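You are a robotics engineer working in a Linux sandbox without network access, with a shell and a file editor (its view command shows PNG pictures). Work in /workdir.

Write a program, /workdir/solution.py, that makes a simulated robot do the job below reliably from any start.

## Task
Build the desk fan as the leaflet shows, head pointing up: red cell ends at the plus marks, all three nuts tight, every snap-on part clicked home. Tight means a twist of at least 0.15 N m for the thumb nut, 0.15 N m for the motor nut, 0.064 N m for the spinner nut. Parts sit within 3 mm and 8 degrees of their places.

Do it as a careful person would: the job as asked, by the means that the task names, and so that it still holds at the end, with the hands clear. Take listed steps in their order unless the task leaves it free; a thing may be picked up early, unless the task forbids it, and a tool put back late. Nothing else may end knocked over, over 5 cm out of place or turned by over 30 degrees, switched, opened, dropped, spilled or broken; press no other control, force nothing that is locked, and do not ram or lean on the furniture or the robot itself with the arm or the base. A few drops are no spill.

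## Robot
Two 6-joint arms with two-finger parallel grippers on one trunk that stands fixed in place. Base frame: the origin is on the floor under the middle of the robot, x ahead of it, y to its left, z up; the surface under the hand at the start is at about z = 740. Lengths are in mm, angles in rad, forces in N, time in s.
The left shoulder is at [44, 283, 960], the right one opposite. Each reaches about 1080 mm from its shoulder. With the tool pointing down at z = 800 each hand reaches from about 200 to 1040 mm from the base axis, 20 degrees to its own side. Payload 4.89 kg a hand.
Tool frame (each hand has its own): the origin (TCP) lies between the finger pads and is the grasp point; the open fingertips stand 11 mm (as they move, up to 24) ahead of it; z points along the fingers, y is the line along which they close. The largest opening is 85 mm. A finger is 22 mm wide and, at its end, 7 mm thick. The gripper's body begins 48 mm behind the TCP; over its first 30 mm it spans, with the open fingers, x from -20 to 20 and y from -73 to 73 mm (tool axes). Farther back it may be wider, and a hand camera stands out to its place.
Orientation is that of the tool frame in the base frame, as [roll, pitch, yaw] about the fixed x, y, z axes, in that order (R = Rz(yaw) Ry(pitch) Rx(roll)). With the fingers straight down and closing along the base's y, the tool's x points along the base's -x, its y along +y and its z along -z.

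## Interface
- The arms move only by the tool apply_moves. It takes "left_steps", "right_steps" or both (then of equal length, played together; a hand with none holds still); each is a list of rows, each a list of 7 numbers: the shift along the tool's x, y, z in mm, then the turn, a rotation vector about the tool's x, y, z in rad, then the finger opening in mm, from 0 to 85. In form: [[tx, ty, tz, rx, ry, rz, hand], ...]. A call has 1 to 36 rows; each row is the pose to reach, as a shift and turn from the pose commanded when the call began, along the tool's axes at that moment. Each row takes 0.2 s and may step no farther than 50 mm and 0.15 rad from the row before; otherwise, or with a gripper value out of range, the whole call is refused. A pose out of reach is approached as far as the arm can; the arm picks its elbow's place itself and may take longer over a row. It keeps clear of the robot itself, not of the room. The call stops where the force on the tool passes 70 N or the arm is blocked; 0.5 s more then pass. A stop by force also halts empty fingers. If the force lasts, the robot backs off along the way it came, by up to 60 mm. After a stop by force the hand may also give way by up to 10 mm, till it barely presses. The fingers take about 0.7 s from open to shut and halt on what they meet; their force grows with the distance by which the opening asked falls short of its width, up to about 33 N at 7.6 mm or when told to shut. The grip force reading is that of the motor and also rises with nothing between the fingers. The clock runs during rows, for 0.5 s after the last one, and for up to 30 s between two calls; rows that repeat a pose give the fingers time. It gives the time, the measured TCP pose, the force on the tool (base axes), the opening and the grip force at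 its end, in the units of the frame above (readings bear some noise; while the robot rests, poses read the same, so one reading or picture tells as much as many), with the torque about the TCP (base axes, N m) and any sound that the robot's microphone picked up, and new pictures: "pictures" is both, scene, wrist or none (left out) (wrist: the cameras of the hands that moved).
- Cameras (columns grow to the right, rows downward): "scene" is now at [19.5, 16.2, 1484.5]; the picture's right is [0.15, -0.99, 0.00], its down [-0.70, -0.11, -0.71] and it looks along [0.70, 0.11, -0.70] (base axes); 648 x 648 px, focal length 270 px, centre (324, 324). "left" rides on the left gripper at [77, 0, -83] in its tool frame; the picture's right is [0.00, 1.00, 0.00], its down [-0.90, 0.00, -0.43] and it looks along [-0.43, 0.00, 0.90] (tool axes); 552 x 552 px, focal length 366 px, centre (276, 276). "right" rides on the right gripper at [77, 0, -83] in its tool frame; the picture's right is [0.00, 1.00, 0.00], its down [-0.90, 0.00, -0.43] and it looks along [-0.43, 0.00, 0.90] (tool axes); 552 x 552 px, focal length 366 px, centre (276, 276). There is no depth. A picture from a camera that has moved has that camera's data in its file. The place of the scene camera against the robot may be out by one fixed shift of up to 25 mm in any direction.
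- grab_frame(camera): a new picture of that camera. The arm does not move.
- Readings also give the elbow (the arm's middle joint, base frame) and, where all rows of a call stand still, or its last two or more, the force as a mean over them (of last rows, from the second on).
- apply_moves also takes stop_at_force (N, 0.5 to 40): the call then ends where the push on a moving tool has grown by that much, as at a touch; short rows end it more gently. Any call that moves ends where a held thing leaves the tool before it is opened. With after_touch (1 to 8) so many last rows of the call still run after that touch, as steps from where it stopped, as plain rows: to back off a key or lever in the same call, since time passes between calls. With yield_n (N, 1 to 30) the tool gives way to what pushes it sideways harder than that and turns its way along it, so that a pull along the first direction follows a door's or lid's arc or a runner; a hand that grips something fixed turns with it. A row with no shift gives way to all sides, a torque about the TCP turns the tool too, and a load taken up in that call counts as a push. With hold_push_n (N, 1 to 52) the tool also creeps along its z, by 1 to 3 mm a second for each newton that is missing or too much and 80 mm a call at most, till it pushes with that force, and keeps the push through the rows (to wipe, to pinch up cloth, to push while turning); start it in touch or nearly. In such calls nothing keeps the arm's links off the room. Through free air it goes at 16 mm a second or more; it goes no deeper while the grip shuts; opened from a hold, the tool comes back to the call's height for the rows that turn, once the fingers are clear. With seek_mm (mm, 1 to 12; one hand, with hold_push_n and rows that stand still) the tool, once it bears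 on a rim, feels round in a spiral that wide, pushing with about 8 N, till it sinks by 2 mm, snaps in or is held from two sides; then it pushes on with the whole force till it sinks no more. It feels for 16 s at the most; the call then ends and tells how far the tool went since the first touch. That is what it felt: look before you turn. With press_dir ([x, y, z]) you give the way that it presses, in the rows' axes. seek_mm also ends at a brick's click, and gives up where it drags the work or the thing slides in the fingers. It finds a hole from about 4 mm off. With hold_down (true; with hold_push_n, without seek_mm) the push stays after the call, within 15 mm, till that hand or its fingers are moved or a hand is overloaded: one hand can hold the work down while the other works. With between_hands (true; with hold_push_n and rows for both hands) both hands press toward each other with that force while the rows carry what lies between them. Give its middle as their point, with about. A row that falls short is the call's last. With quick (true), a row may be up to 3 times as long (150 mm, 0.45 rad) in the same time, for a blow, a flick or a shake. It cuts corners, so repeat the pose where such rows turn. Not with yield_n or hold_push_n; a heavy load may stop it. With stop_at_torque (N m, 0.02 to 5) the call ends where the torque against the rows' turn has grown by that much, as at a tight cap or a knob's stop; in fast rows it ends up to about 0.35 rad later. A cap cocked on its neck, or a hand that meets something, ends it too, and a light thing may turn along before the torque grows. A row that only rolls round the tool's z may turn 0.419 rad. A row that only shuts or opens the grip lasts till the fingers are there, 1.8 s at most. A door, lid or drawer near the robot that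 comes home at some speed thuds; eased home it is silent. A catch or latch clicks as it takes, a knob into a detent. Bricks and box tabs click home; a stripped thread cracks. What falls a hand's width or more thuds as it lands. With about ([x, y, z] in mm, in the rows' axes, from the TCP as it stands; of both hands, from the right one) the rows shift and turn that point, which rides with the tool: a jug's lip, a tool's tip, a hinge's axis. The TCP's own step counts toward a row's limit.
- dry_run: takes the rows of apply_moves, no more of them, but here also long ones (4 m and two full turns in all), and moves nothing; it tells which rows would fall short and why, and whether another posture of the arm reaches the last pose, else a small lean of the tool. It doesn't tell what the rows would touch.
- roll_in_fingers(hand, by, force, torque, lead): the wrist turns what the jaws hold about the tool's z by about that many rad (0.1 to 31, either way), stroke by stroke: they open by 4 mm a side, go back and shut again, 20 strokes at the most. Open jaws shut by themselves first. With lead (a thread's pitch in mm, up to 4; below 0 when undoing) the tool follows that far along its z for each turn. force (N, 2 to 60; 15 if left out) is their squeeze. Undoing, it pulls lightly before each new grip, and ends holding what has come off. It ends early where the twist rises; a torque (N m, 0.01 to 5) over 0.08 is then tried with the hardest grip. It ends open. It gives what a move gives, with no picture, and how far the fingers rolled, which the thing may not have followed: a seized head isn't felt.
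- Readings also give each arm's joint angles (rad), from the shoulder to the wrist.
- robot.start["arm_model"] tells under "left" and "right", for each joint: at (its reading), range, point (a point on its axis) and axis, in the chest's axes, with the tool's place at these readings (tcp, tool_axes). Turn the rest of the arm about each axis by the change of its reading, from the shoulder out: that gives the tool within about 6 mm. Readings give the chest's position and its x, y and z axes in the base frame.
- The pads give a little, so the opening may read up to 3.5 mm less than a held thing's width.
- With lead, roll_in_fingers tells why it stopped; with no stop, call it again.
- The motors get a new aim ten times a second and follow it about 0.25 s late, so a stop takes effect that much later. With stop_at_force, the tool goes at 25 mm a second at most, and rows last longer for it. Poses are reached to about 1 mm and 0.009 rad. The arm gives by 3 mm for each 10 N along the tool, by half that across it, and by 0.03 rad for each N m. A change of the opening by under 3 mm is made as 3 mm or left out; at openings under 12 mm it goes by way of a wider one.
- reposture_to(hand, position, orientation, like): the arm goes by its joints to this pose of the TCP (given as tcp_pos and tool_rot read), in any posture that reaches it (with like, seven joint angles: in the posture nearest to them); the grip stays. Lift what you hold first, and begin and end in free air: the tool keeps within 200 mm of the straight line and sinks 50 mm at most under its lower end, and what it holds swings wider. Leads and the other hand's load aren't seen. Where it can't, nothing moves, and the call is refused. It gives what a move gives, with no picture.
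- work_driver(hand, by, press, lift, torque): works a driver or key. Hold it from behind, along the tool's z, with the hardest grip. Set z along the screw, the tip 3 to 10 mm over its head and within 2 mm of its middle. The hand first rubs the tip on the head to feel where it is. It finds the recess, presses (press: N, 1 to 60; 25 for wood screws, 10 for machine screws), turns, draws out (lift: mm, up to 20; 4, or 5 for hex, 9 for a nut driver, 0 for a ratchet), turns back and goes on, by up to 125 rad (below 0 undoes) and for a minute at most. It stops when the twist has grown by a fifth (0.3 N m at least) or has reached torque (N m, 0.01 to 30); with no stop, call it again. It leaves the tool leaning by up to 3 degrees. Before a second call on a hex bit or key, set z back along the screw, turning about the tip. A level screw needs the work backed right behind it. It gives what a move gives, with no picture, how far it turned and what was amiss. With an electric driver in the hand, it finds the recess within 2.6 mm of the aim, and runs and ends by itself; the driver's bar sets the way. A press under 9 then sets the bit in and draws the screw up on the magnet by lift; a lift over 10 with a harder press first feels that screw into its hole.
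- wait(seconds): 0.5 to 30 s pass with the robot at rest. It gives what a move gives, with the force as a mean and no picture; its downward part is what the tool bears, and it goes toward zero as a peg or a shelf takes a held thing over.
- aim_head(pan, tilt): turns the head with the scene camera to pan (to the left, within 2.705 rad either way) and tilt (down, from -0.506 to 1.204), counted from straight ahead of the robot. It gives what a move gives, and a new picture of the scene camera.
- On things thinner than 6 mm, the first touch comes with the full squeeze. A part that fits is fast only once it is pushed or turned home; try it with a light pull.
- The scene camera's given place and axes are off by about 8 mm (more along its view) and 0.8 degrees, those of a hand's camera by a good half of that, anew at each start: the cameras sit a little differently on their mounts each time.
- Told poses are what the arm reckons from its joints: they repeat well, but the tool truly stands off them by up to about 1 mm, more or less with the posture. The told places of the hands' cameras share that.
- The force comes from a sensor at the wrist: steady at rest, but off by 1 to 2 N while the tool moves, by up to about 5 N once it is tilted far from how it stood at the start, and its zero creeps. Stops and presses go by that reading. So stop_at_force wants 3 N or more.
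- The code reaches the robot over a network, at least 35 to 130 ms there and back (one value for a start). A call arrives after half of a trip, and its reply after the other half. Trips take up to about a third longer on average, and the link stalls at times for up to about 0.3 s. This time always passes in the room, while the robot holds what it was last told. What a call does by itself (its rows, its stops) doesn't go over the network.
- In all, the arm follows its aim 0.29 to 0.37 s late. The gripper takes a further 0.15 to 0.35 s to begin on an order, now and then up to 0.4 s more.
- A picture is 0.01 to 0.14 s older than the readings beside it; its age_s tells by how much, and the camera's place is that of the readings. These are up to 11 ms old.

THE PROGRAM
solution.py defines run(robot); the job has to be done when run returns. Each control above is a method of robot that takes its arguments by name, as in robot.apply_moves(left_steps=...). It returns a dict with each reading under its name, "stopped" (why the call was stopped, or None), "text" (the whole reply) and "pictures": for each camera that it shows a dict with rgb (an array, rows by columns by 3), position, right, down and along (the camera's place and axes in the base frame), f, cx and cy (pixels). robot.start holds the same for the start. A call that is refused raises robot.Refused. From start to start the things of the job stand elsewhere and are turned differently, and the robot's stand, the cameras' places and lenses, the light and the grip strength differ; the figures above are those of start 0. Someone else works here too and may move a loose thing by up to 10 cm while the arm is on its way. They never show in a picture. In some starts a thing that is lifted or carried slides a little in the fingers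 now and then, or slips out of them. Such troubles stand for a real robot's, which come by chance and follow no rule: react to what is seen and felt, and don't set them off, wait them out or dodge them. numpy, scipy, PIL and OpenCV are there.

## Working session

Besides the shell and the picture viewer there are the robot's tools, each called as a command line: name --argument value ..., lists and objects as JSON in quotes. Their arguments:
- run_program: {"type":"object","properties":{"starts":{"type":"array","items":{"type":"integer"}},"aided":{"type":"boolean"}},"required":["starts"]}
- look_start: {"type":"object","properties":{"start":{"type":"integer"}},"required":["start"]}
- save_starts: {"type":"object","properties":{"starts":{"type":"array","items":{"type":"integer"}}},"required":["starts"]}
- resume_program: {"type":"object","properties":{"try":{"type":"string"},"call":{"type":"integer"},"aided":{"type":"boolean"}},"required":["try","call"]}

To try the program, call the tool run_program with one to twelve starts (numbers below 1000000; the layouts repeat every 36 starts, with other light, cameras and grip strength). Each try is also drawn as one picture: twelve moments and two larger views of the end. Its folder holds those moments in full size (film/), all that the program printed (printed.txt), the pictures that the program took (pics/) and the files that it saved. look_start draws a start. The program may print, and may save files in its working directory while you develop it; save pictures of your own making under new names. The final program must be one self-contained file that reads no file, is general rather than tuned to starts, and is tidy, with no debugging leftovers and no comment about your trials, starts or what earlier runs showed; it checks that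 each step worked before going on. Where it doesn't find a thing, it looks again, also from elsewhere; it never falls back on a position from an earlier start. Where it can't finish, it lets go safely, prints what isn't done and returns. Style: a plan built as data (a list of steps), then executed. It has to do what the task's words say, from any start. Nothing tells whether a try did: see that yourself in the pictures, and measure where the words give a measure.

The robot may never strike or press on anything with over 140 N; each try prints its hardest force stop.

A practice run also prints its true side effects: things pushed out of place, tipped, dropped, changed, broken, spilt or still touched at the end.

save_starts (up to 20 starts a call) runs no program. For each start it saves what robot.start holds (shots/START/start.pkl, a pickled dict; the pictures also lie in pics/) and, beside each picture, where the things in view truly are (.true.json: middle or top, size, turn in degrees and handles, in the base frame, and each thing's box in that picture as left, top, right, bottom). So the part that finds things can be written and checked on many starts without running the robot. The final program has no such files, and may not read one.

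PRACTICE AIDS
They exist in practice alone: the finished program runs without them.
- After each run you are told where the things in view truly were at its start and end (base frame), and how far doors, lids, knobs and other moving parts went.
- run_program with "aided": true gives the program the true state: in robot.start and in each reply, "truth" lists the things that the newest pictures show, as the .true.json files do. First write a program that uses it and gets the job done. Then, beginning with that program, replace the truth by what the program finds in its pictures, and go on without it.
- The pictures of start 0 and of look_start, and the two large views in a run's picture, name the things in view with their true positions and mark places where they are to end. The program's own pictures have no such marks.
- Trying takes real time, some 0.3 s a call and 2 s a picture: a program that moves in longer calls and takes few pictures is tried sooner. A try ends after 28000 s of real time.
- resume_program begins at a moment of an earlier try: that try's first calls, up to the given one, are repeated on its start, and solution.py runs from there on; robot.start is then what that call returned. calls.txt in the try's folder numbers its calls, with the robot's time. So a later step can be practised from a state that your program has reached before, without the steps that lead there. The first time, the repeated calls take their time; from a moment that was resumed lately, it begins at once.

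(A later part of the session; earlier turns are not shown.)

```bash
cd /workdir && cat src/c_fit.py src/d_arm.py
```

```text
# --------------------------------------------------------------------------- fitting shapes to pictures

def ramp(value, zero, one):
    return np.clip((value - zero) / (one - zero), 0, 1)


class View:
    """One picture of a hand's camera, with the places of the camera and the tool."""

    def __init__(self, picture, tool, opening, correction, held=None):
        self.rgb, self.f = np.asarray(picture["rgb"], np.uint8), float(picture["f"])
        self.centre = np.array([picture["cx"], picture["cy"]], float) - 0.5
        axes = np.array([picture["right"], picture["down"], picture["along"]], float).T
        self.told = frame(picture["position"], Rotation.from_matrix(axes).as_matrix())
        self.tool, self.opening, self.correction = tool, opening, correction
        self.riders = [(finger_shape(opening), np.eye(4))] + ([held] if held else [])
        self.cache = {}

    @property
    def pose(self):
        return self.told @ self.correction

    @property
    def eye(self):
        return self.pose[:3, 3]

    def from_tool(self, riders=1):
        """The same picture, placed in the tool frame."""
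        view = copy.copy(self)
        view.told, view.tool, view.riders = inv(self.tool) @ self.told, np.eye(4), self.riders[:riders]
        return view

    def project(self, points):
        q = apply(inv(self.pose), points)
        return self.centre + self.f * q[..., :2] / np.maximum(q[..., 2:], 1.0)

    def shows(self, points, blockers=(), border=6):
        """Which points lie in the picture and not behind the fingers, their load or a blocker."""
        pixels = self.project(points)
        seen = (pixels > border).all(1) & (pixels < np.array(self.rgb.shape[1::-1]) - 1 - border).all(1)
        for shape, pose, grow in [(s, self.tool @ p, 1.2) for s, p in self.riders] + [(*b, -0.2) for b in blockers]:
            back = inv(pose)
            seen[seen] = ~shape.hides(apply(back, points[seen]), apply(back, self.eye), grow)
        return seen

    def cached(self, name, make):
        if name not in self.cache:
            self.cache[name] = make()
        return self.cache[name]

    @property
    def smooth(self):
        """The picture with its dark tones lifted and its grain smoothed, in hundredths of a grey level."""
        def make():
            lifted = (25500 * ((np.arange(256) + 12) / 267) ** 0.75).astype(np.uint16)
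            return cv2.GaussianBlur(lifted[self.rgb], (0, 0), 0.7)
        return self.cached("smooth", make)

    @property
    def edge_maps(self):
        """For eight directions, how clear an edge across that direction lies at or beside each pixel (0 to 255)."""
        def make():
            gx, gy = (cv2.Sobel(self.smooth, cv2.CV_32F, *d, scale=1 / 800) for d in ((1, 0), (0, 1)))
            xx, xy, yy = (cv2.blur((a * b).sum(2), (3, 3)) for a, b in ((gx, gx), (gx, gy), (gy, gy)))
            maps = []
            for a in np.arange(8) * math.pi / 8:
                power = np.sqrt(np.maximum((xx - yy) * math.cos(2 * a) + 2 * xy * math.sin(2 * a), 0))
                power = power * (power ** 2 / (xx + yy + 1e-3))
                maps.append(cv2.GaussianBlur(255 * power / (power + 6), (0, 0), 0.6).astype(np.uint8))
            return np.array(maps)
        return self.cached("edges", make)

    @property
    def colours(self):
        """How much every other pixel is of each colour (0 to 255), judged against the table's own."""
        def make():
            log = np.log(cv2.GaussianBlur(self.rgb, (0, 0), 0.9)[::2, ::2].astype(np.float32) + 8)
            u, v, light = log[..., 0] - log[..., 1], log[..., 2] - log[..., 1], log[..., 1]
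            teal = (u + v < -0.25) & (u < -0.2) & (np.abs(v) < 0.2)
            table = [np.median(c[teal]) for c in (u, v, light)] if teal.mean() > 0.03 else (-0.39, -0.02, 4.9)
            u, v, light = u - table[0], v - table[1], light - table[2]
            plain, tinted = ramp(np.abs(v), 0.14, 0.08), ramp(u, 0.14, 0.28)
            violet, bright = tinted * ramp(v, 0.06, 0.12), tinted * plain * ramp(light, -0.4, -0.15)
            maps = dict(table=ramp(u, 0.22, 0.12) * ramp(np.abs(v), 0.2, 0.12), violet=violet, bright=bright,
                        lilac=np.minimum(violet + 0.7 * bright * ramp(light, 0.25, 0.4), 1),
                        dark=tinted * plain * ramp(light, -0.15, -0.4), mesh=ramp(u, 0.03, 0.18) * plain,
                        green=ramp(u, 0.4, 0.25) * ramp(v, -0.12, -0.24), red=ramp(u, 0.55, 0.8),
                        gold=tinted * ramp(v, -0.1, -0.25), blue=ramp(u, 0.25, 0.1) * ramp(v, 0.15, 0.35),
                        dim=ramp(light, 0.0, -0.3))
            maps["laden"] = np.minimum(maps["dark"] + maps["green"] + maps["red"], 1)
            return {name: (255 * share).astype(np.uint8) for name, share in maps.items()}
        return self.cached("colours", make)

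    @property
    def worth(self):
        """What every other pixel tells of the table: more where it looks down steeply, nothing behind a finger."""
        def make():
            rows, columns = self.rgb.shape[:2]
            pixels = np.stack(np.meshgrid(np.arange(4, columns, 8), np.arange(4, rows, 8)), -1)
            rays = np.c_[(pixels.reshape(-1, 2) - self.centre) / self.f, np.ones(pixels.size // 2)]
            rays = rays / np.linalg.norm(rays, axis=1, keepdims=True) @ self.pose[:3, :3].T
            worth = (self.shows(self.eye + 250 * rays) * np.maximum(-rays[:, 2], 0) ** 3).reshape(pixels.shape[:2])
            worth[-5:] = 0
            worth = ndimage.minimum_filter(worth, 3, mode="nearest").astype(np.float32)
            return cv2.resize(worth, self.colours["table"].shape[::-1])
        return self.cached("worth", make)


def visible_edges(view, shape, pose, blockers):
    """The shape's edge points that the view shows, and the direction across each edge in the picture."""
    eye = apply(inv(pose), view.eye)
    points, tangents = shape.edges(eye)
    keep = ~shape.hides(points, eye, -0.25)
    keep[keep] = view.shows(apply(pose, points[keep]), blockers)
    points, tangents = points[keep], tangents[keep]
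    along = view.project(apply(pose, points + 0.2 * tangents)) - view.project(apply(pose, points))
    length = np.linalg.norm(along, axis=1)
    keep = length > 0.03
    return points[keep], tangents[keep], along[keep][:, ::-1] * [-1, 1] / length[keep, None]


def edge_offsets(view, pixels, normals, reach):
    """How far along each normal the nearest clear edge lies, in pixels, and a weight for it."""
    steps = np.arange(-reach - 1, reach + 1.01, 0.25)
    across = pixels[:, None] + steps[:, None] * normals[:, None]
    profile = 0
    for side in (-1, 0, 1):
        at = (across + side * normals[:, None, ::-1] * [1, -1]).astype(np.float32)
        profile = profile + cv2.remap(view.smooth, at[..., 0], at[..., 1], cv2.INTER_CUBIC) / 300
    slope, steps = np.linalg.norm(profile[:, 4:] - profile[:, :-4], axis=2), steps[2:-2]
    middle = slope[:, 1:-1]
    peak = (middle >= slope[:, :-2]) & (middle > slope[:, 2:]) & (middle > 4)
    merit = np.where(peak, np.sqrt(middle) * np.exp(-0.5 * (steps[1:-1] / (0.6 * reach)) ** 2), 0)
    row, k = np.arange(len(pixels)), merit.argmax(1) + 1
    a, b, c = slope[row, k - 1], slope[row, k], slope[row, k + 1]
    offset = steps[k] + 0.25 * np.clip(0.5 * (a - c) / np.minimum(a - 2 * b + c, -1e-6), -1, 1)
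    return offset, np.where(merit.max(1) > 0, np.minimum(b / 20, 1), 0)


@dataclass
class Match:
    """Points of a shape's edges, paired with the edges that a view shows."""
    view: View
    points: np.ndarray
    normals: np.ndarray
    pixels: np.ndarray
    weights: np.ndarray

    def linear(self, pose):
        """The misses in pixels, and how they change with a step of the thing and of the camera."""
        world, camera = apply(pose, self.points), self.view.pose
        q = apply(inv(camera), world)
        miss = ((self.view.project(world) - self.pixels) * self.normals).sum(1)
        pull = self.view.f / q[:, 2:] * np.c_[self.normals, -(self.normals * q[:, :2]).sum(1) / q[:, 2]]
        outer = pull @ camera[:3, :3].T
        return miss, np.c_[outer, np.cross(world - pose[:3, 3], outer)], -np.c_[pull, np.cross(q, pull)]


def match_edges(view, shape, pose, reach, blockers=()):
    points, _, normals = visible_edges(view, shape, pose, blockers)
    pixels = view.project(apply(pose, points))
    offset, weights = edge_offsets(view, pixels, normals, reach) if len(points) else (np.zeros(0), np.zeros(0))
    return Match(view, points, normals, pixels + offset[:, None] * normals, weights)


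@dataclass
class Fit:
    pose: np.ndarray
    share: float        # of the edge points in sight, the share that lies on a clear edge
    count: int          # edge points in sight
    spread: np.ndarray  # how uncertain each of the six steps is


def refine(shape, pose, views, leeway, blockers=(), reaches=(4, 3, 2, 1.5, 1.5), expected=None):
    """Draws the shape onto the edges in the views. leeway: how far it may be off, in mm and rad."""
    expected = pose if expected is None else expected
    stiffness = np.diag(1 / np.maximum(leeway, 1e-5) ** 2)
    for reach in reaches:
        matches = [match_edges(view, shape, pose, reach, blockers) for view in views]
        clear = np.concatenate([m.weights for m in matches])
        for _ in range(3):
            miss, slope, _ = (np.concatenate(part) for part in zip(*(m.linear(pose) for m in matches)))
            weight = clear / (1 + (miss / (0.25 * reach)) ** 2) * min(4, 200 / max(len(miss), 1))
            off = np.r_[pose[:3, 3] - expected[:3, 3], rotvec(pose[:3, :3] @ expected[:3, :3].T)]
            normal = slope.T @ (slope * weight[:, None]) + stiffness
            pose = nudged(pose, -np.linalg.solve(normal, slope.T @ (weight * miss) + stiffness @ off))
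    share = float(np.mean((np.abs(miss) < 0.8) * np.minimum(2 * clear, 1))) if len(miss) else 0.0
    return Fit(pose, share, len(miss), np.sqrt(np.diag(np.linalg.inv(normal))))


def edge_scores(shape, poses, views, blockers=(), seen_at=None):
    """How well the shape's edges lie on the pictures' edges at each of these poses (0 to 1)."""
    total, count = np.zeros(len(poses)), 0
    for view in views:
        points, tangents, _ = visible_edges(view, shape, poses[len(poses) // 2] if seen_at is None else seen_at,
                                            blockers)
        thin = max(1, len(points) // 130)
        points, tangents = points[::thin].astype(np.float32), tangents[::thin].astype(np.float32)
        for first in range(0, len(poses), 400):
            to_camera = (inv(view.pose) @ poses[first:first + 400]).astype(np.float32)
            turn = to_camera[:, :3, :3].transpose(0, 2, 1)
            q, t = points @ turn + to_camera[:, None, :3, 3], tangents @ turn
            flat = q[..., :2] / q[..., 2:]
            along = t[..., :2] - flat * t[..., 2:]
            direction = np.rint(np.arctan2(along[..., 0], -along[..., 1]) * (8 / math.pi)).astype(int) % 8
            pixel = np.clip(np.rint(view.centre + view.f * flat).astype(int), 0, np.array(view.rgb.shape[1::-1]) - 1)
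            total[first:first + 400] += view.edge_maps[direction, pixel[..., 1], pixel[..., 0]].sum(1)
        count += len(points)
    return total / 255 / max(count, 1)


def ladder(half, step):
    n = int(math.ceil(half / step))
    return np.arange(-n, n + 1) * step


def pose_grid(pose, xs=(0,), ys=(0,), zs=(0,), turns=((0, 0, 0),)):
    """The pose under every pairing of these shifts and turns, along the outer frame's axes."""
    shifts = np.stack(np.meshgrid(xs, ys, zs), -1).reshape(-1, 3)
    poses = np.repeat([nudged(pose, np.r_[0, 0, 0, t]) for t in turns], len(shifts), axis=0)
    poses[:, :3, 3] += np.tile(shifts, (len(turns), 1))
    return poses


def about_z(angles):
    return [(0, 0, a) for a in angles]


def search(shape, poses, views, leeway, blockers=(), tries=3, expected=None):
    """Refines the few best and distinct poses of a grid and gives the best fit."""
    scores, fits = edge_scores(shape, poses, views, blockers, expected), []
    size = np.linalg.norm(shape.edges(1e3 * UP)[0], axis=1).max()
    for _ in range(tries):
        start = poses[scores.argmax()]
        fits.append(refine(shape, start, views, leeway, blockers, (3, 2, 1.5, 1.5)))
        apart = np.abs((poses - start)[:, :3] * [size, size, size, 1]).max((1, 2))
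        scores = np.where(apart < 1.6, -1, scores)
        if scores.max() < 0:
            break
    return max(fits, key=lambda fit: fit.share)


def camera_from_pads(view):
    """A first correction of the camera's place, from where the finger pads appear."""
    own, shape = view.from_tool(riders=0), pad_shape(view.opening)
    shifts = pose_grid(np.eye(4), ladder(12, 0.7), ladder(12, 0.7), ladder(24, 1.0))
    shifts[:, :3, 3] = shifts[:, :3, 3] @ own.pose[:3, :3].T
    fit = search(shape, shifts, [own], [20, 20, 20, 0.015, 0.015, 0.015], tries=6)
    return inv(own.told) @ inv(fit.pose) @ own.pose, fit.share


def camera_from_turns(views, shape, poses):
    """The camera's correction that lets one still thing, found at these poses, and the pads agree in all views."""
    correction, pose = views[0].correction, poses[0]
    pads = [view.from_tool(riders=0) for view in views]
    for reach in (1.5, 2, 1.5, 1.5):
        matches = [match_edges(v, shape, p, reach) for v, p in zip(views, poses)]
        pad_matches = [match_edges(v, pad_shape(v.opening), np.eye(4), 2) for v in pads]
        for softness in (5, 1, 0.4, 0.4):
            normal, pull = np.diag([0, 0, 0, 1e5, 1e5, 0, 0, 0, 0, 0, 0, 0]) + 1e-6 * np.eye(12), np.zeros(12)
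            for m, moves, weight in [(m, 1, 1.0) for m in matches] + [(m, 0, 0.5) for m in pad_matches]:
                miss, thing, camera = m.linear(pose if moves else np.eye(4))
                slope, weight = np.c_[thing * moves, camera], weight * m.weights / (1 + (miss / softness) ** 2)
                normal, pull = normal + slope.T @ (slope * weight[:, None]), pull + slope.T @ (weight * miss)
            step = -np.linalg.solve(normal, pull)
            pose, correction = nudged(pose, step[:6]), correction @ frame(step[6:9], rot(step[9:]))
            for view in views + pads:
                view.correction = correction
        poses = [pose] * len(views)
    return correction, refine(shape, pose, views, np.full(6, 1e-5), reaches=(1.5,))



# --------------------------------------------------------------------------- arms

DOWN = frame(rotation=np.diag([-1.0, 1.0, -1.0]))   # fingers down, camera towards -x
STRETCH, ROLL = 808.0, 2.95                         # how far an arm may stretch and its wrist roll
HAND_BALLS = np.array([(0, 0, -5, 32), (0, 42, -62, 32), (0, -42, -62, 32), (78, 0, -100, 36), (-36, 0, -100, 32),
                       (0, 0, -100, 46), (0, 0, -145, 46), (0, 0, -190, 50)], float)


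class Trouble(Exception):
    """Something did not go as it should."""


class Link:
    """The robot with its newest reply and the clicks that it has heard."""

    def __init__(self, robot):
        self.robot, self.reply, self.clicks = robot, robot.start, 0

    def call(self, control, **arguments):
        try:
            self.reply = getattr(self.robot, control)(**arguments)
        except self.robot.Refused as refusal:
            raise Trouble(f"the robot refused a call: {refusal}") from refusal
        self.clicks += sum(line.count("snap") for line in self.reply["text"].splitlines() if line.startswith("heard"))
        return self.reply


@dataclass
class Posture:
    stretch: float      # from the shoulder to the first wrist joint
    roll: float         # of the last joint
    bones: np.ndarray   # elbow, end of the forearm, first wrist joint, wrist centre


class Arm:
    """One arm with its gripper and camera."""

    def __init__(self, link, name):
        self.link, self.name, self.side = link, name, 1 if name == "left" else -1
        self.shoulder = np.array([60.0, self.side * 420.0, 960.0])
        self.home = upright(380, self.side * 480, 1020) @ DOWN
        self.asked, self.correction = 85.0, np.eye(4)
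        self.load, self.grip, self.width = None, None, 0.0   # the thing held, its pose in the tool frame, the opening

    def reading(self, what):
        return np.array(self.link.reply[f"{self.name}_{what}"], float)

    @property
    def pose(self):
        return frame(self.reading("tcp_pos"), Rotation.from_euler("xyz", self.reading("tool_rot")).as_matrix())

    @property
    def opening(self):
        return max(float(self.reading("gripper_width")), 0.0)

    def posture(self, pose):
        axis = pose[:3, 2]
        wrist = pose[:3, 3] - 242 * axis
        x, y, _ = wrist - self.shoulder
        heading = math.atan2(y, x) + self.side * math.asin(min(1.0, 134 / math.hypot(x, y)))
        out = np.array([math.cos(heading), math.sin(heading), 0])
        across = cross(UP, out)
        ahead = unit(cross(axis, across))
        joint = wrist - 100 * ahead
        far, high = (joint - self.shoulder) @ out, joint[2] - self.shoulder[2]
        stretch = math.hypot(far, high)
        rise = math.atan2(high, far) + math.acos(min((425 ** 2 + stretch ** 2 - 392 ** 2) / (850 * stretch), 1))
        elbow = self.shoulder + 425 * (math.cos(rise) * out + math.sin(rise) * UP)
        roll = math.atan2(cross(ahead, pose[:3, 0]) @ axis, -ahead @ pose[:3, 0])
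        return Posture(stretch, roll, np.array([elbow, joint + self.side * 127 * across, joint, wrist]))

    def balls(self, pose):
        """Centres and radii of balls that enclose the forearm, the wrist and the hand."""
        bones = self.posture(pose).bones
        centres = np.vstack([np.linspace(a, b, n) for a, b, n in zip(bones, bones[1:], (8, 3, 3))])
        return np.vstack([centres, apply(pose, HAND_BALLS[:, :3])]), np.r_[np.full(len(centres), 58), HAND_BALLS[:, 3]]

    def solids(self):
        """The hand, with the fingers as they are and as they are asked to be, and its load, in the tool frame."""
        openings = {round(self.opening), round(self.width if self.load else self.asked)}
        return ([(shape, np.eye(4)) for opening in openings for shape in hand_shapes(opening)]
                + ([(self.load.kind.shape, self.grip)] if self.load else []))

    def strain(self, pose):
        """How awkward the pose is; infinite if the arm can't reach it and a little above it."""
        posture = self.posture(raised(pose, 45))
        if posture.stretch > STRETCH or abs(posture.roll) > ROLL:
            return math.inf
        return (posture.roll / ROLL) ** 4 + 2 * max(0, (posture.stretch - 760) / (STRETCH - 760)) ** 2

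    def facing(self, point):
        """The tool pointing down at the point, its wrist in the middle of its range."""
        pose = upright(*point) @ DOWN
        return pose @ turned(z=self.posture(pose).roll)

    def within_reach(self, pose):
        """The pose, drawn level towards the shoulder as far as need be."""
        for _ in range(6):
            excess = self.posture(pose).stretch - STRETCH - 3
            if excess <= 0:
                break
            pose = shifted(pose, (excess + 0.5) * unit((self.shoulder - pose[:3, 3]) * [1, 1, 0]))
        return pose

    def column(self, pose, first, last, step):
        """Poses straight over this one, from one height to the other."""
        heights = np.linspace(first, last, math.ceil(abs(last - first) / step) + 1)[1:]
        return [self.within_reach(raised(pose, height - pose[2, 3])) for height in heights]

    def path(self, start, goal, step=45.0, bulge=0.0):
        """Poses along a line, bent towards the robot by the bulge; the wrist rolls the way that stays in range."""
        normal = cross(start[:3, 2], goal[:3, 2])
        swing = normal / max(np.linalg.norm(normal), 1e-9) * math.acos(np.clip(start[:3, 2] @ goal[:3, 2], -1, 1))
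        twist = rotvec((rot(swing) @ start[:3, :3]).T @ goal[:3, :3])[2]

        def at(t):
            return frame(start[:3, 3] + t * (goal[:3, 3] - start[:3, 3]) - [bulge * math.sin(math.pi * t), 0, 0],
                         rot(t * swing) @ start[:3, :3] @ rot((0, 0, t * twist)))

        end = np.unwrap([self.posture(at(t)).roll for t in np.linspace(0, 1, 7)])[-1]
        twist += end - wrap(end)
        rows = max(1, math.ceil(max((gap(start, goal)[0] + math.pi * bulge) / step,
                                    math.hypot(np.linalg.norm(swing), twist) / 0.135)))
        return [self.within_reach(at(k / rows)) for k in range(1, rows + 1)]

    def send(self, rows, **options):
        """One call with these shifts and turns; tells why it was stopped, if it was."""
        steps = [[*map(float, row), self.asked] for row in rows]
        stopped = self.link.call("apply_moves", **{f"{self.name}_steps": steps}, **options)["stopped"]
        if self.load and stopped and not options:
            self.link.call("wait", seconds=1.0)
        if self.load and self.opening < self.width - 3.5:
            thing, self.load = self.load, None
            thing.pose = upright(*self.pose[:2, 3], TABLE_Z)
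            raise Trouble(f"the {thing.kind.name} slipped out of the fingers")
        return stopped

    def follow(self, poses, **options):
        """Runs through the poses; tells why it was stopped, if it was."""
        while poses:
            back, rows = inv(self.pose), []
            for pose in poses[:36]:
                step = back @ pose
                if rows and np.linalg.norm(rotvec(step)) > 2.8:
                    break
                rows.append([*step[:3, 3], *rotvec(step)])
            poses = poses[len(rows):]
            stopped = self.send(rows, **options)
            if stopped:
                return stopped
        return None

    def run_through(self, poses):
        """A move through free air."""
        stopped = self.follow(poses + poses[-1:])
        if stopped:
            raise Trouble(f"the {self.name} arm was stopped: {stopped}")

    def move(self, goal, step=45.0):
        self.run_through(self.path(self.pose, goal, step))

    def rise(self, by):
        height = self.pose[2, 3]
        self.run_through(self.column(self.pose, height, height + by, 12))

    def descend(self, goal, step=4.0, force=5.0):
        """Goes straight down the line over the goal, slowly, to the goal or a touch; tells whether it touched."""
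        return bool(self.follow(self.column(goal, self.pose[2, 3], goal[2, 3], step), stop_at_force=force))

    def stand(self, rows=2, **options):
        return self.send([[0] * 6] * rows, **options)

    def press(self, force, rows=7, **options):
        """Pushes straight down. The arm gives more along the tool than across it, so it is aimed to make up for that."""
        down = -self.pose[2, :3]
        return self.stand(rows, hold_push_n=force, press_dir=list(map(float, unit(down * [1, 1, 2]))), **options)

    def roll(self, by, step, **options):
        """Rolls the tool about its own axis; tells why it was stopped, if it was."""
        angles = np.linspace(0, by, math.ceil(abs(by) / step) + 1)[1:]
        return self.send([[0, 0, 0, 0, 0, angle] for angle in angles], **options)

    def twist(self, rows):
        """The torque against a clockwise turn, read while the tool stands for so many rows."""
        self.stand(rows)
        return self.reading("ft_torque")[2]

    def fingers(self, opening):
        self.asked = float(np.clip(opening, 0, 85))
        self.stand()
        return self.opening

    def view(self):
        picture = self.link.robot.grab_frame(camera=self.name)["pictures"][self.name]
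        held = (self.load.kind.shape, self.grip) if self.load else None
        return View(picture, self.pose, self.opening, self.correction, held)
```

```bash
cd /workdir && cat src/e_kinds.py src/f_find.py
```

```text
# --------------------------------------------------------------------------- the things of the job

LEANS = (0, 0.17, -0.17, 0.35, -0.35, 0.52, -0.52, 0.68, -0.68)
ANY_YAW = tuple(np.arange(24) * TURN / 24)
FLATS, CROSS = (0, math.pi), (math.pi / 2, -math.pi / 2)


@dataclass
class Grip:
    """A way to hold a thing, in its own frame."""
    width: float                    # of what the fingers close on
    tips: float                     # height of the fingertips
    yaws: tuple = ANY_YAW           # the tool's turn about the thing's z
    offsets: tuple = (0,)           # of the pads' middle, across the line along which they close
    fitting: bool = True            # False: good only for moving the thing on the table

    def pose(self, yaw, offset, lean):
        """The tool's pose. It leans about the line along which the fingers close."""
        corner = 6.5 * abs(math.sin(lean)) - 4.5 * (1 - math.cos(lean))
        return (turned(z=yaw) @ frame((offset, 0, self.tips + corner + 4 * math.cos(lean))) @ turned(y=-lean) @ DOWN
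                @ frame((0, 0, 4 - tip_of(self.width))))


@dataclass(eq=False)
class Kind:
    name: str
    shape: Shape
    colour: str                     # of its upper faces
    period: float                   # the turn after which it looks the same; 0 if it is round
    grips: tuple = ()
    marks: tuple = ()               # telling points with their colours
    count: int = 1
    rests: tuple = (0.0,)           # heights over the table at which it may lie

    @cached_property
    def bounds(self):
        """Radius and height."""
        points = self.shape.edges(np.array([1e3, 0, 0]))[0]
        return np.hypot(points[:, 0], points[:, 1]).max(), points[:, 2].max()

    @property
    def radius(self):
        return self.bounds[0]

    @property
    def height(self):
        return self.bounds[1]

    def turns(self, step):
        """Turns about z that cover all its looks and move its rim by about this many mm each."""
        return np.linspace(0, self.period, max(1, math.ceil(self.period * self.radius / step)), endpoint=False)

    def leeway(self, shift, height, tilt):
        return [shift, shift, height, tilt, tilt, 0.2 if self.period else 0]

    @cached_property
    def probes(self):
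        """Groups of points with the colour that each should show: on the thing, around it and its marks."""
        if not self.colour:
            return [[mark for mark in self.marks if (mark[1] == "table") == around] for around in (False, True)]
        step = max(1.5, self.radius / 22)
        axis, levels = ladder(self.radius + 8, step), np.arange(0.5, self.height + 1, 2.0)
        grid = np.stack(np.meshgrid(axis, axis, levels, indexing="ij"), -1)
        solid = np.array([self.shape.distance(row.reshape(-1, 3)) < 0.6 for row in grid]).reshape(grid.shape[:3])
        tops, foot = (solid * (levels + 1)).max(2), solid.any(2)
        inside = ndimage.distance_transform_edt(foot) * step > 2
        away, nearest = ndimage.distance_transform_edt(~ndimage.binary_fill_holes(foot), return_indices=True)
        outside, tops, groups = np.abs(away * step - 5.5) < 0.7 * step, tops[tuple(nearest)], []
        for where, colour, count in ((inside, self.colour, 36), (outside, "table", 24)):
            cells = np.random.default_rng(0).permutation(np.argwhere(where))[:count]
            groups.append([((axis[i], axis[j], tops[i, j]), colour) for i, j in cells])
        return groups + ([list(self.marks)] if self.marks else [])


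def ring(r, z, colour, n=8):
    return tuple(((r * math.cos(a), r * math.sin(a), z), colour) for a in np.arange(n) * TURN / n)


LEAFLET_MARKS = (tuple(((5, y, 8), "bright") for y in range(-204, 205, 24))
                 + tuple(((-7, y, 0), "table") for y in range(-200, 201, 40))
                 + tuple(((x, y, 0), "table") for x in (4, 12, 20) for y in (-222, 222)))

LEAFLET = Kind("leaflet", leaflet_shape(), None, TURN, marks=LEAFLET_MARKS)
TRAY = Kind("cell holder", tray_shape(), "laden", TURN)
BASE = Kind("base", base_shape(), "lilac", TURN, marks=(((37, 24, 6), "red"), ((-37, 24, 6), "red")))
BALLAST = Kind("ballast", ballast_shape(), "bright", 0, (Grip(32, 9),))
CELL = Kind("cell", cell_shape(), "green", TURN,
            (Grip(18.2, 7.2, FLATS, (-21, 21)), Grip(18.2, 4, FLATS, fitting=False), Grip(64.6, 6, CROSS, fitting=False)),
            marks=(((28, 0, 17), "red"),), count=2, rests=(0.0, 4.0, 8.0))
BOARD = Kind("speed board", board_shape(), None, TURN, (Grip(6, 12.5),),
             marks=(((-15, 1, 6), "bright"), ((-15, 5, 6), "bright"), *ring(5.5, 11, "blue", 6), *ring(28, 0, "table")))
DECK = Kind("deck", deck_shape(), "lilac", TURN, (Grip(43.8, 7.7),), marks=(((0, -43, 6), "dim"),))
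KNOB = Kind("speed knob", knob_shape(), "bright", TURN, (Grip(24, 3),))
YOKE = Kind("yoke", yoke_shape(), "violet", math.pi, (Grip(29.6, 0.8, FLATS, (26, -26)),))
THUMB_NUT = Kind("thumb nut", thumb_nut_shape(), "dark", 0, (Grip(29.6, 7),))
MOTOR_GUARD = Kind("motor guard", motor_guard_shape(), "mesh", math.pi, (Grip(39.6, 12),))
CAP = Kind("pivot cap", cap_shape(), "bright", math.pi,
           (Grip(41.2, 9.5, FLATS), Grip(15.5, 8, CROSS, fitting=False)), count=2)
MOTOR = Kind("motor", motor_shape(), "bright", math.pi, (Grip(24, 22.5, FLATS), Grip(32, 18, CROSS, fitting=False)))
MOTOR_NUT = Kind("motor nut", motor_nut_shape(), "dark", 0, (Grip(49, 5),))
ROTOR = Kind("rotor", rotor_shape(), "violet", TURN / 5, (Grip(28, 15),))
SPINNER_NUT = Kind("spinner nut", spinner_nut_shape(), "bright", 0, (Grip(25.4, 4),))
DOMED_GUARD = Kind("domed guard", domed_guard_shape(), "mesh", math.pi, (Grip(36.8, 30),))
PIN = Kind("push pin", pin_shape(), "dark", 0, (Grip(13, 12.5, offsets=(0, 4.5, -4.5)),),
           count=2, rests=(0.0, 8.5))
PLUG = Kind("hub plug", plug_shape(), None, 0, (Grip(38.2, 9),),
            marks=(*ring(6, 17, "gold"), *ring(14.5, 17, "violet"), *ring(25, 17, "table")))

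KINDS = (LEAFLET, TRAY, BASE, DECK, YOKE, MOTOR_GUARD, DOMED_GUARD, ROTOR, CELL, MOTOR_NUT, PLUG, BOARD, MOTOR,
         BALLAST, THUMB_NUT, CAP, SPINNER_NUT, KNOB, PIN)


@dataclass(eq=False)
class Thing:
    kind: Kind
    pose: np.ndarray
    fitted: bool = False            # it is part of the fan by now
    fast: bool = False              # it has clicked home

    @property
    def solid(self):
        return self.kind.shape, self.pose

    @property
    def position(self):
        return self.pose[:3, 3]

    def distance(self, points):
        return self.kind.shape.distance(apply(inv(self.pose), points))

    def excludes(self, kind, places):
        """At which of these places a thing of that kind has no room beside this one."""
        if self.kind is TRAY and kind is CELL:
            return np.zeros(len(places), bool)
        if self.kind in (LEAFLET, TRAY, YOKE, CELL, CAP, BOARD):
            return self.distance(places + 4 * UP) < 1
        core = min(self.kind.radius, 0.6 * self.kind.radius + 10)
        return np.linalg.norm((places - self.position)[:, :2], axis=1) < core + 0.3 * kind.radius


# --------------------------------------------------------------------------- finding things on the table

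class Chart:
    """The colours that some views show over a stretch of the table, as maps seen from above."""
    STEP = 2.5

    def __init__(self, views, low, high):
        self.views, self.low = views, np.array(low, float)
        self.size = tuple(int(n) for n in (np.array(high) - low) / self.STEP)
        self.layers, self.worths = {}, {}

    def warp(self, view, picture, level):
        plane = np.array([[self.STEP, 0, self.low[0]], [0, self.STEP, self.low[1]], [0, 0, TABLE_Z + level], [0, 0, 1]])
        lens = np.array([[view.f, 0, view.centre[0]], [0, view.f, view.centre[1]], [0, 0, 2]])
        return cv2.warpPerspective(picture, lens @ (inv(view.pose) @ plane)[:3], self.size,
                                   flags=cv2.INTER_LINEAR | cv2.WARP_INVERSE_MAP)

    def layer(self, colour, height):
        """Where this colour is at this height. Bare table needs to show in one view only."""
        level = 6 * round(height / 6)
        if (colour, level) not in self.layers:
            if colour == "table":
                shares = (self.warp(v, v.colours[colour] * (v.worth > 0.1), level) for v in self.views)
                layer = reduce(np.maximum, shares)
            else:
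                if level not in self.worths:
                    self.worths[level] = (sum(self.warp(v, v.worth, level) for v in self.views) + 0.02).astype("f2")
                layer = sum(self.warp(v, v.colours[colour] * v.worth, level) for v in self.views) / self.worths[level]
            self.layers[colour, level] = np.pad(layer.astype(np.uint8), 92)
        return self.layers[colour, level]

    @cached_property
    def bench(self):
        """The places that lie well within the table's edges."""
        labels, _ = ndimage.label(ndimage.binary_opening(self.layer("table", 0)[92:-92, 92:-92] > 128, iterations=3))
        mask = np.zeros(labels.shape, np.uint8)
        if labels.any():
            largest = (labels == np.bincount(labels[labels > 0]).argmax()).astype(np.uint8)
            cv2.fillConvexPoly(mask, cv2.convexHull(cv2.findNonZero(largest)), 1)
        return cv2.erode(mask, np.ones((9, 9), np.uint8))

    def likeness(self, kind):
        """For each place, how well the kind's colours fit there (0 to 1), and the turn at which they do."""
        columns, rows = self.size
        best, turns = np.zeros((rows, columns), np.float32), np.zeros((rows, columns), np.float32)
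        for yaw in kind.turns(7):
            score, turn = np.ones((rows, columns), np.float32), rot((0, 0, yaw))
            for floor, group in zip((0.0, 0.3, 0.4), kind.probes):
                total = np.zeros((rows, columns), np.uint16)
                for point, colour in group:
                    i, j = np.rint((turn @ point)[:2] / self.STEP).astype(int) + 92
                    total += self.layer(colour, point[2])[j:j + rows, i:i + columns]
                score *= np.float32(floor) + total * np.float32((1 - floor) / 255 / len(group))
            turns[score > best] = yaw
            np.maximum(best, score, out=best)
        return best * self.bench, turns

    def proposals(self, kind, taken):
        """Poses of the kind that are clear of the things taken, the likeliest first."""
        score, turns = self.likeness(kind)
        j, i = np.nonzero(score > 0.1)
        places = np.c_[self.low + self.STEP * np.c_[i, j], np.full(len(i), TABLE_Z)]
        for thing in taken:
            score[j, i] *= ~thing.excludes(kind, places)
        floor = max(0.1, 0.25 * score.max())
        for _ in range(60):
            j, i = np.unravel_index(score.argmax(), score.shape)
            if score[j, i] < floor:
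                return
            yield upright(*(self.low + self.STEP * np.array([i, j])), TABLE_Z, turns[j, i])
            cv2.circle(score, (int(i), int(j)), int(max(0.6 * kind.radius, 10) / self.STEP), 0, -1)


def clashes(thing, other):
    """Whether two things would take up the same room."""
    small, large = sorted((thing, other), key=lambda t: t.kind.radius)
    return bool(large.excludes(small.kind, small.position[None])[0])


def nearest_views(views, pose, kind, most=3):
    """The views that show the place best."""
    ring = apply(pose, [(x * kind.radius, y * kind.radius, 10) for x, y in ((0, 0), (1, 0), (-1, 0), (0, 1), (0, -1))])
    merits = [v.shows(ring).mean() ** 2 / np.linalg.norm(v.eye - ring[0]) ** 2 for v in views]
    return [views[k] for k in np.argsort(merits)[::-1][:most] if merits[k] > 0]


def colour_match(kind, pose, views, blockers):
    """How well the colours on the thing and of its marks agree with the views (0 to 1)."""
    match = 1.0
    for floor, group in zip((0.0, 0.4), kind.probes[::2]):
        points, shares = apply(pose, [point for point, _ in group]), []
        for view in views:
            pixels = np.rint(view.project(points) / 2).astype(int)
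            shares += [view.colours[colour][y, x] / 255
                       for (x, y), (_, colour), seen in zip(pixels, group, view.shows(points, blockers)) if seen]
        match *= floor + (1 - floor) * (np.mean(shares) if shares else 0.5)
    return match


def merit_of(kind, fit, views, blockers):
    return fit.share * min(1, fit.count / 25) * (0.25 + 0.75 * colour_match(kind, fit.pose, views, blockers))


def best_turn(kind, fit, views, blockers):
    """Tries the thing at all its turns, going by the edges that tell them apart."""
    pixel = min(np.linalg.norm(view.eye - fit.pose[:3, 3]) / view.f for view in views)
    yaws, near = kind.turns(1.2 * pixel), ladder(0.7, 0.7)
    poses = pose_grid(fit.pose, near, near, turns=about_z(yaws))
    scores = edge_scores(kind.shape.telling, poses, views, blockers, fit.pose).reshape(len(yaws), -1).max(1)
    peaks = np.flatnonzero(scores == ndimage.maximum_filter1d(scores, 9, mode="wrap"))
    starts = [*yaws[peaks[np.argsort(-scores[peaks])[:3]]], 0, kind.period / 2]
    fits = [refine(kind.shape, fit.pose @ turned(z=yaw), views, kind.leeway(5, 0.5, 0.003), blockers, (3, 2, 1.5, 1.5))
            for yaw in starts]
    return max(fits, key=lambda f: merit_of(kind, f, views, blockers)
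               * (0.5 + refine(kind.shape.telling, f.pose, views, np.zeros(6), blockers, (1.5,)).share))


def sloping_cell(fit, views, blockers):
    """A cell may lie with one end on its holder."""
    slopes, near = [fit.pose[:3, 1] * a for a in ladder(0.24, 0.04)], ladder(3, 1)
    other = search(CELL.shape, pose_grid(fit.pose, near, near, ladder(4, 1), slopes), views, CELL.leeway(5, 4, 0.15),
                   blockers, 2)
    lying = upright(*apply(other.pose, (0, 0, 9)), yaw_of(other.pose)) @ turned(y=-math.asin(other.pose[2, 0]))
    other.pose = lying @ frame((0, 0, -9))
    return other if other.share > fit.share + 0.1 else fit


def settle(kind, pose, views, blockers, span):
    """Fits a thing that lies on the table within the span of this pose, at any turn; gives the fit and its merit."""
    pixel = min(np.linalg.norm(view.eye - pose[:3, 3]) / view.f for view in views)
    pose, leeway = upright(*pose[:2, 3], TABLE_Z, yaw_of(pose)), kind.leeway(5, 0.5, 0.003)
    wobble = ladder(8 / kind.radius, 2 * pixel / kind.radius) if kind.period else [0]
    shifts = ladder(span, 1.6 * pixel)
    fits = [search(kind.shape, pose_grid(pose @ turned(z=flip), shifts, shifts, [rest], about_z(wobble)), views,
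                   leeway, blockers, 2) for rest, flip in product(kind.rests, FLATS[:1 + (kind is TRAY)])]
    fit = max(fits, key=lambda f: f.share - 0.1 * (f.pose[2, 3] > TABLE_Z + 2.5))
    if kind.period and fit.share > 0.2 and kind is not LEAFLET:
        fit = best_turn(kind, fit, views, blockers)
    if kind is CELL and len(views) > 1:
        fit = sloping_cell(fit, views, blockers)
    return fit, merit_of(kind, fit, views, blockers)


def choose(offers, wanted, known):
    """The best offers that are wanted and clash with nothing, with their merits."""
    chosen = {}
    for merit, thing in sorted(offers, key=lambda offer: -offer[0]):
        missing = wanted.count(thing.kind) - sum(other.kind is thing.kind for other in chosen)
        if merit > 0.3 and missing and not any(clashes(thing, other) for other in [*known, *chosen]):
            chosen[thing] = merit
            thing.merit = merit; thing.rivals = [(round(m, 2), t.kind.name) for m, t in offers if t is not thing and (t.kind is thing.kind or gap(t.pose, thing.pose)[0] < 15) and m > .2]  # DEV
    return chosen


def pins_on(tray, views):
    """Likely poses of a pin that stands on the holder, where its colour does not tell."""
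    near, shifts = nearest_views(views, tray.pose, TRAY), ladder(56, 1.0)
    poses = pose_grid(tray.pose, shifts, shifts, [PIN.rests[1]])
    scores = edge_scores(PIN.shape, poses, near, seen_at=shifted(tray.pose, 9 * UP))
    for _ in range(3 if near else 0):
        best = poses[scores.argmax()]
        scores[np.linalg.norm(poses[:, :3, 3] - best[:3, 3], axis=1) < 9] = 0
        yield best


def find_things(chart, wanted, known):
    """Looks for things of the wanted kinds on the chart, large ones first; gives those found."""
    views, found = chart.views, []
    for least, most in ((50, math.inf), (10, 50), (0, 10)):
        taken, offers, chosen = known + found, [], {}
        sources = {k: chart.proposals(k, taken) for k in dict.fromkeys(wanted) if least < k.radius <= most}
        if PIN in sources:
            sources[PIN] = chain(islice(sources[PIN], 6), *(pins_on(t, views) for t in taken if t.kind is TRAY),
                                 sources[PIN])
        for attempt in range(4):
            sure = [thing for thing, merit in chosen.items() if merit > 0.55]
            for kind, source in sources.items():
                lacking = wanted.count(kind) - sum(thing.kind is kind for thing in sure)
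                free = (pose for pose in source if not any(clashes(Thing(kind, pose), t) for t in sure))
                doubtful = [thing.pose for thing in chosen if thing.kind is kind and thing not in sure]
                for pose in [*islice(free, lacking and lacking + (1 if least == 50 else 2)), *doubtful * (attempt == 1)]:
                    near = nearest_views(views, pose, kind)
                    if near:
                        blockers = [t.solid for t in taken if gap(t.pose, pose)[0] < 150 + t.kind.radius]
                        fit, merit = settle(kind, pose, near, blockers, 6 + min(kind.radius, 90) / 20)
                        offers.append((merit, Thing(kind, fit.pose)))
            chosen = choose(offers, wanted, taken)
        found += chosen
    return found
```

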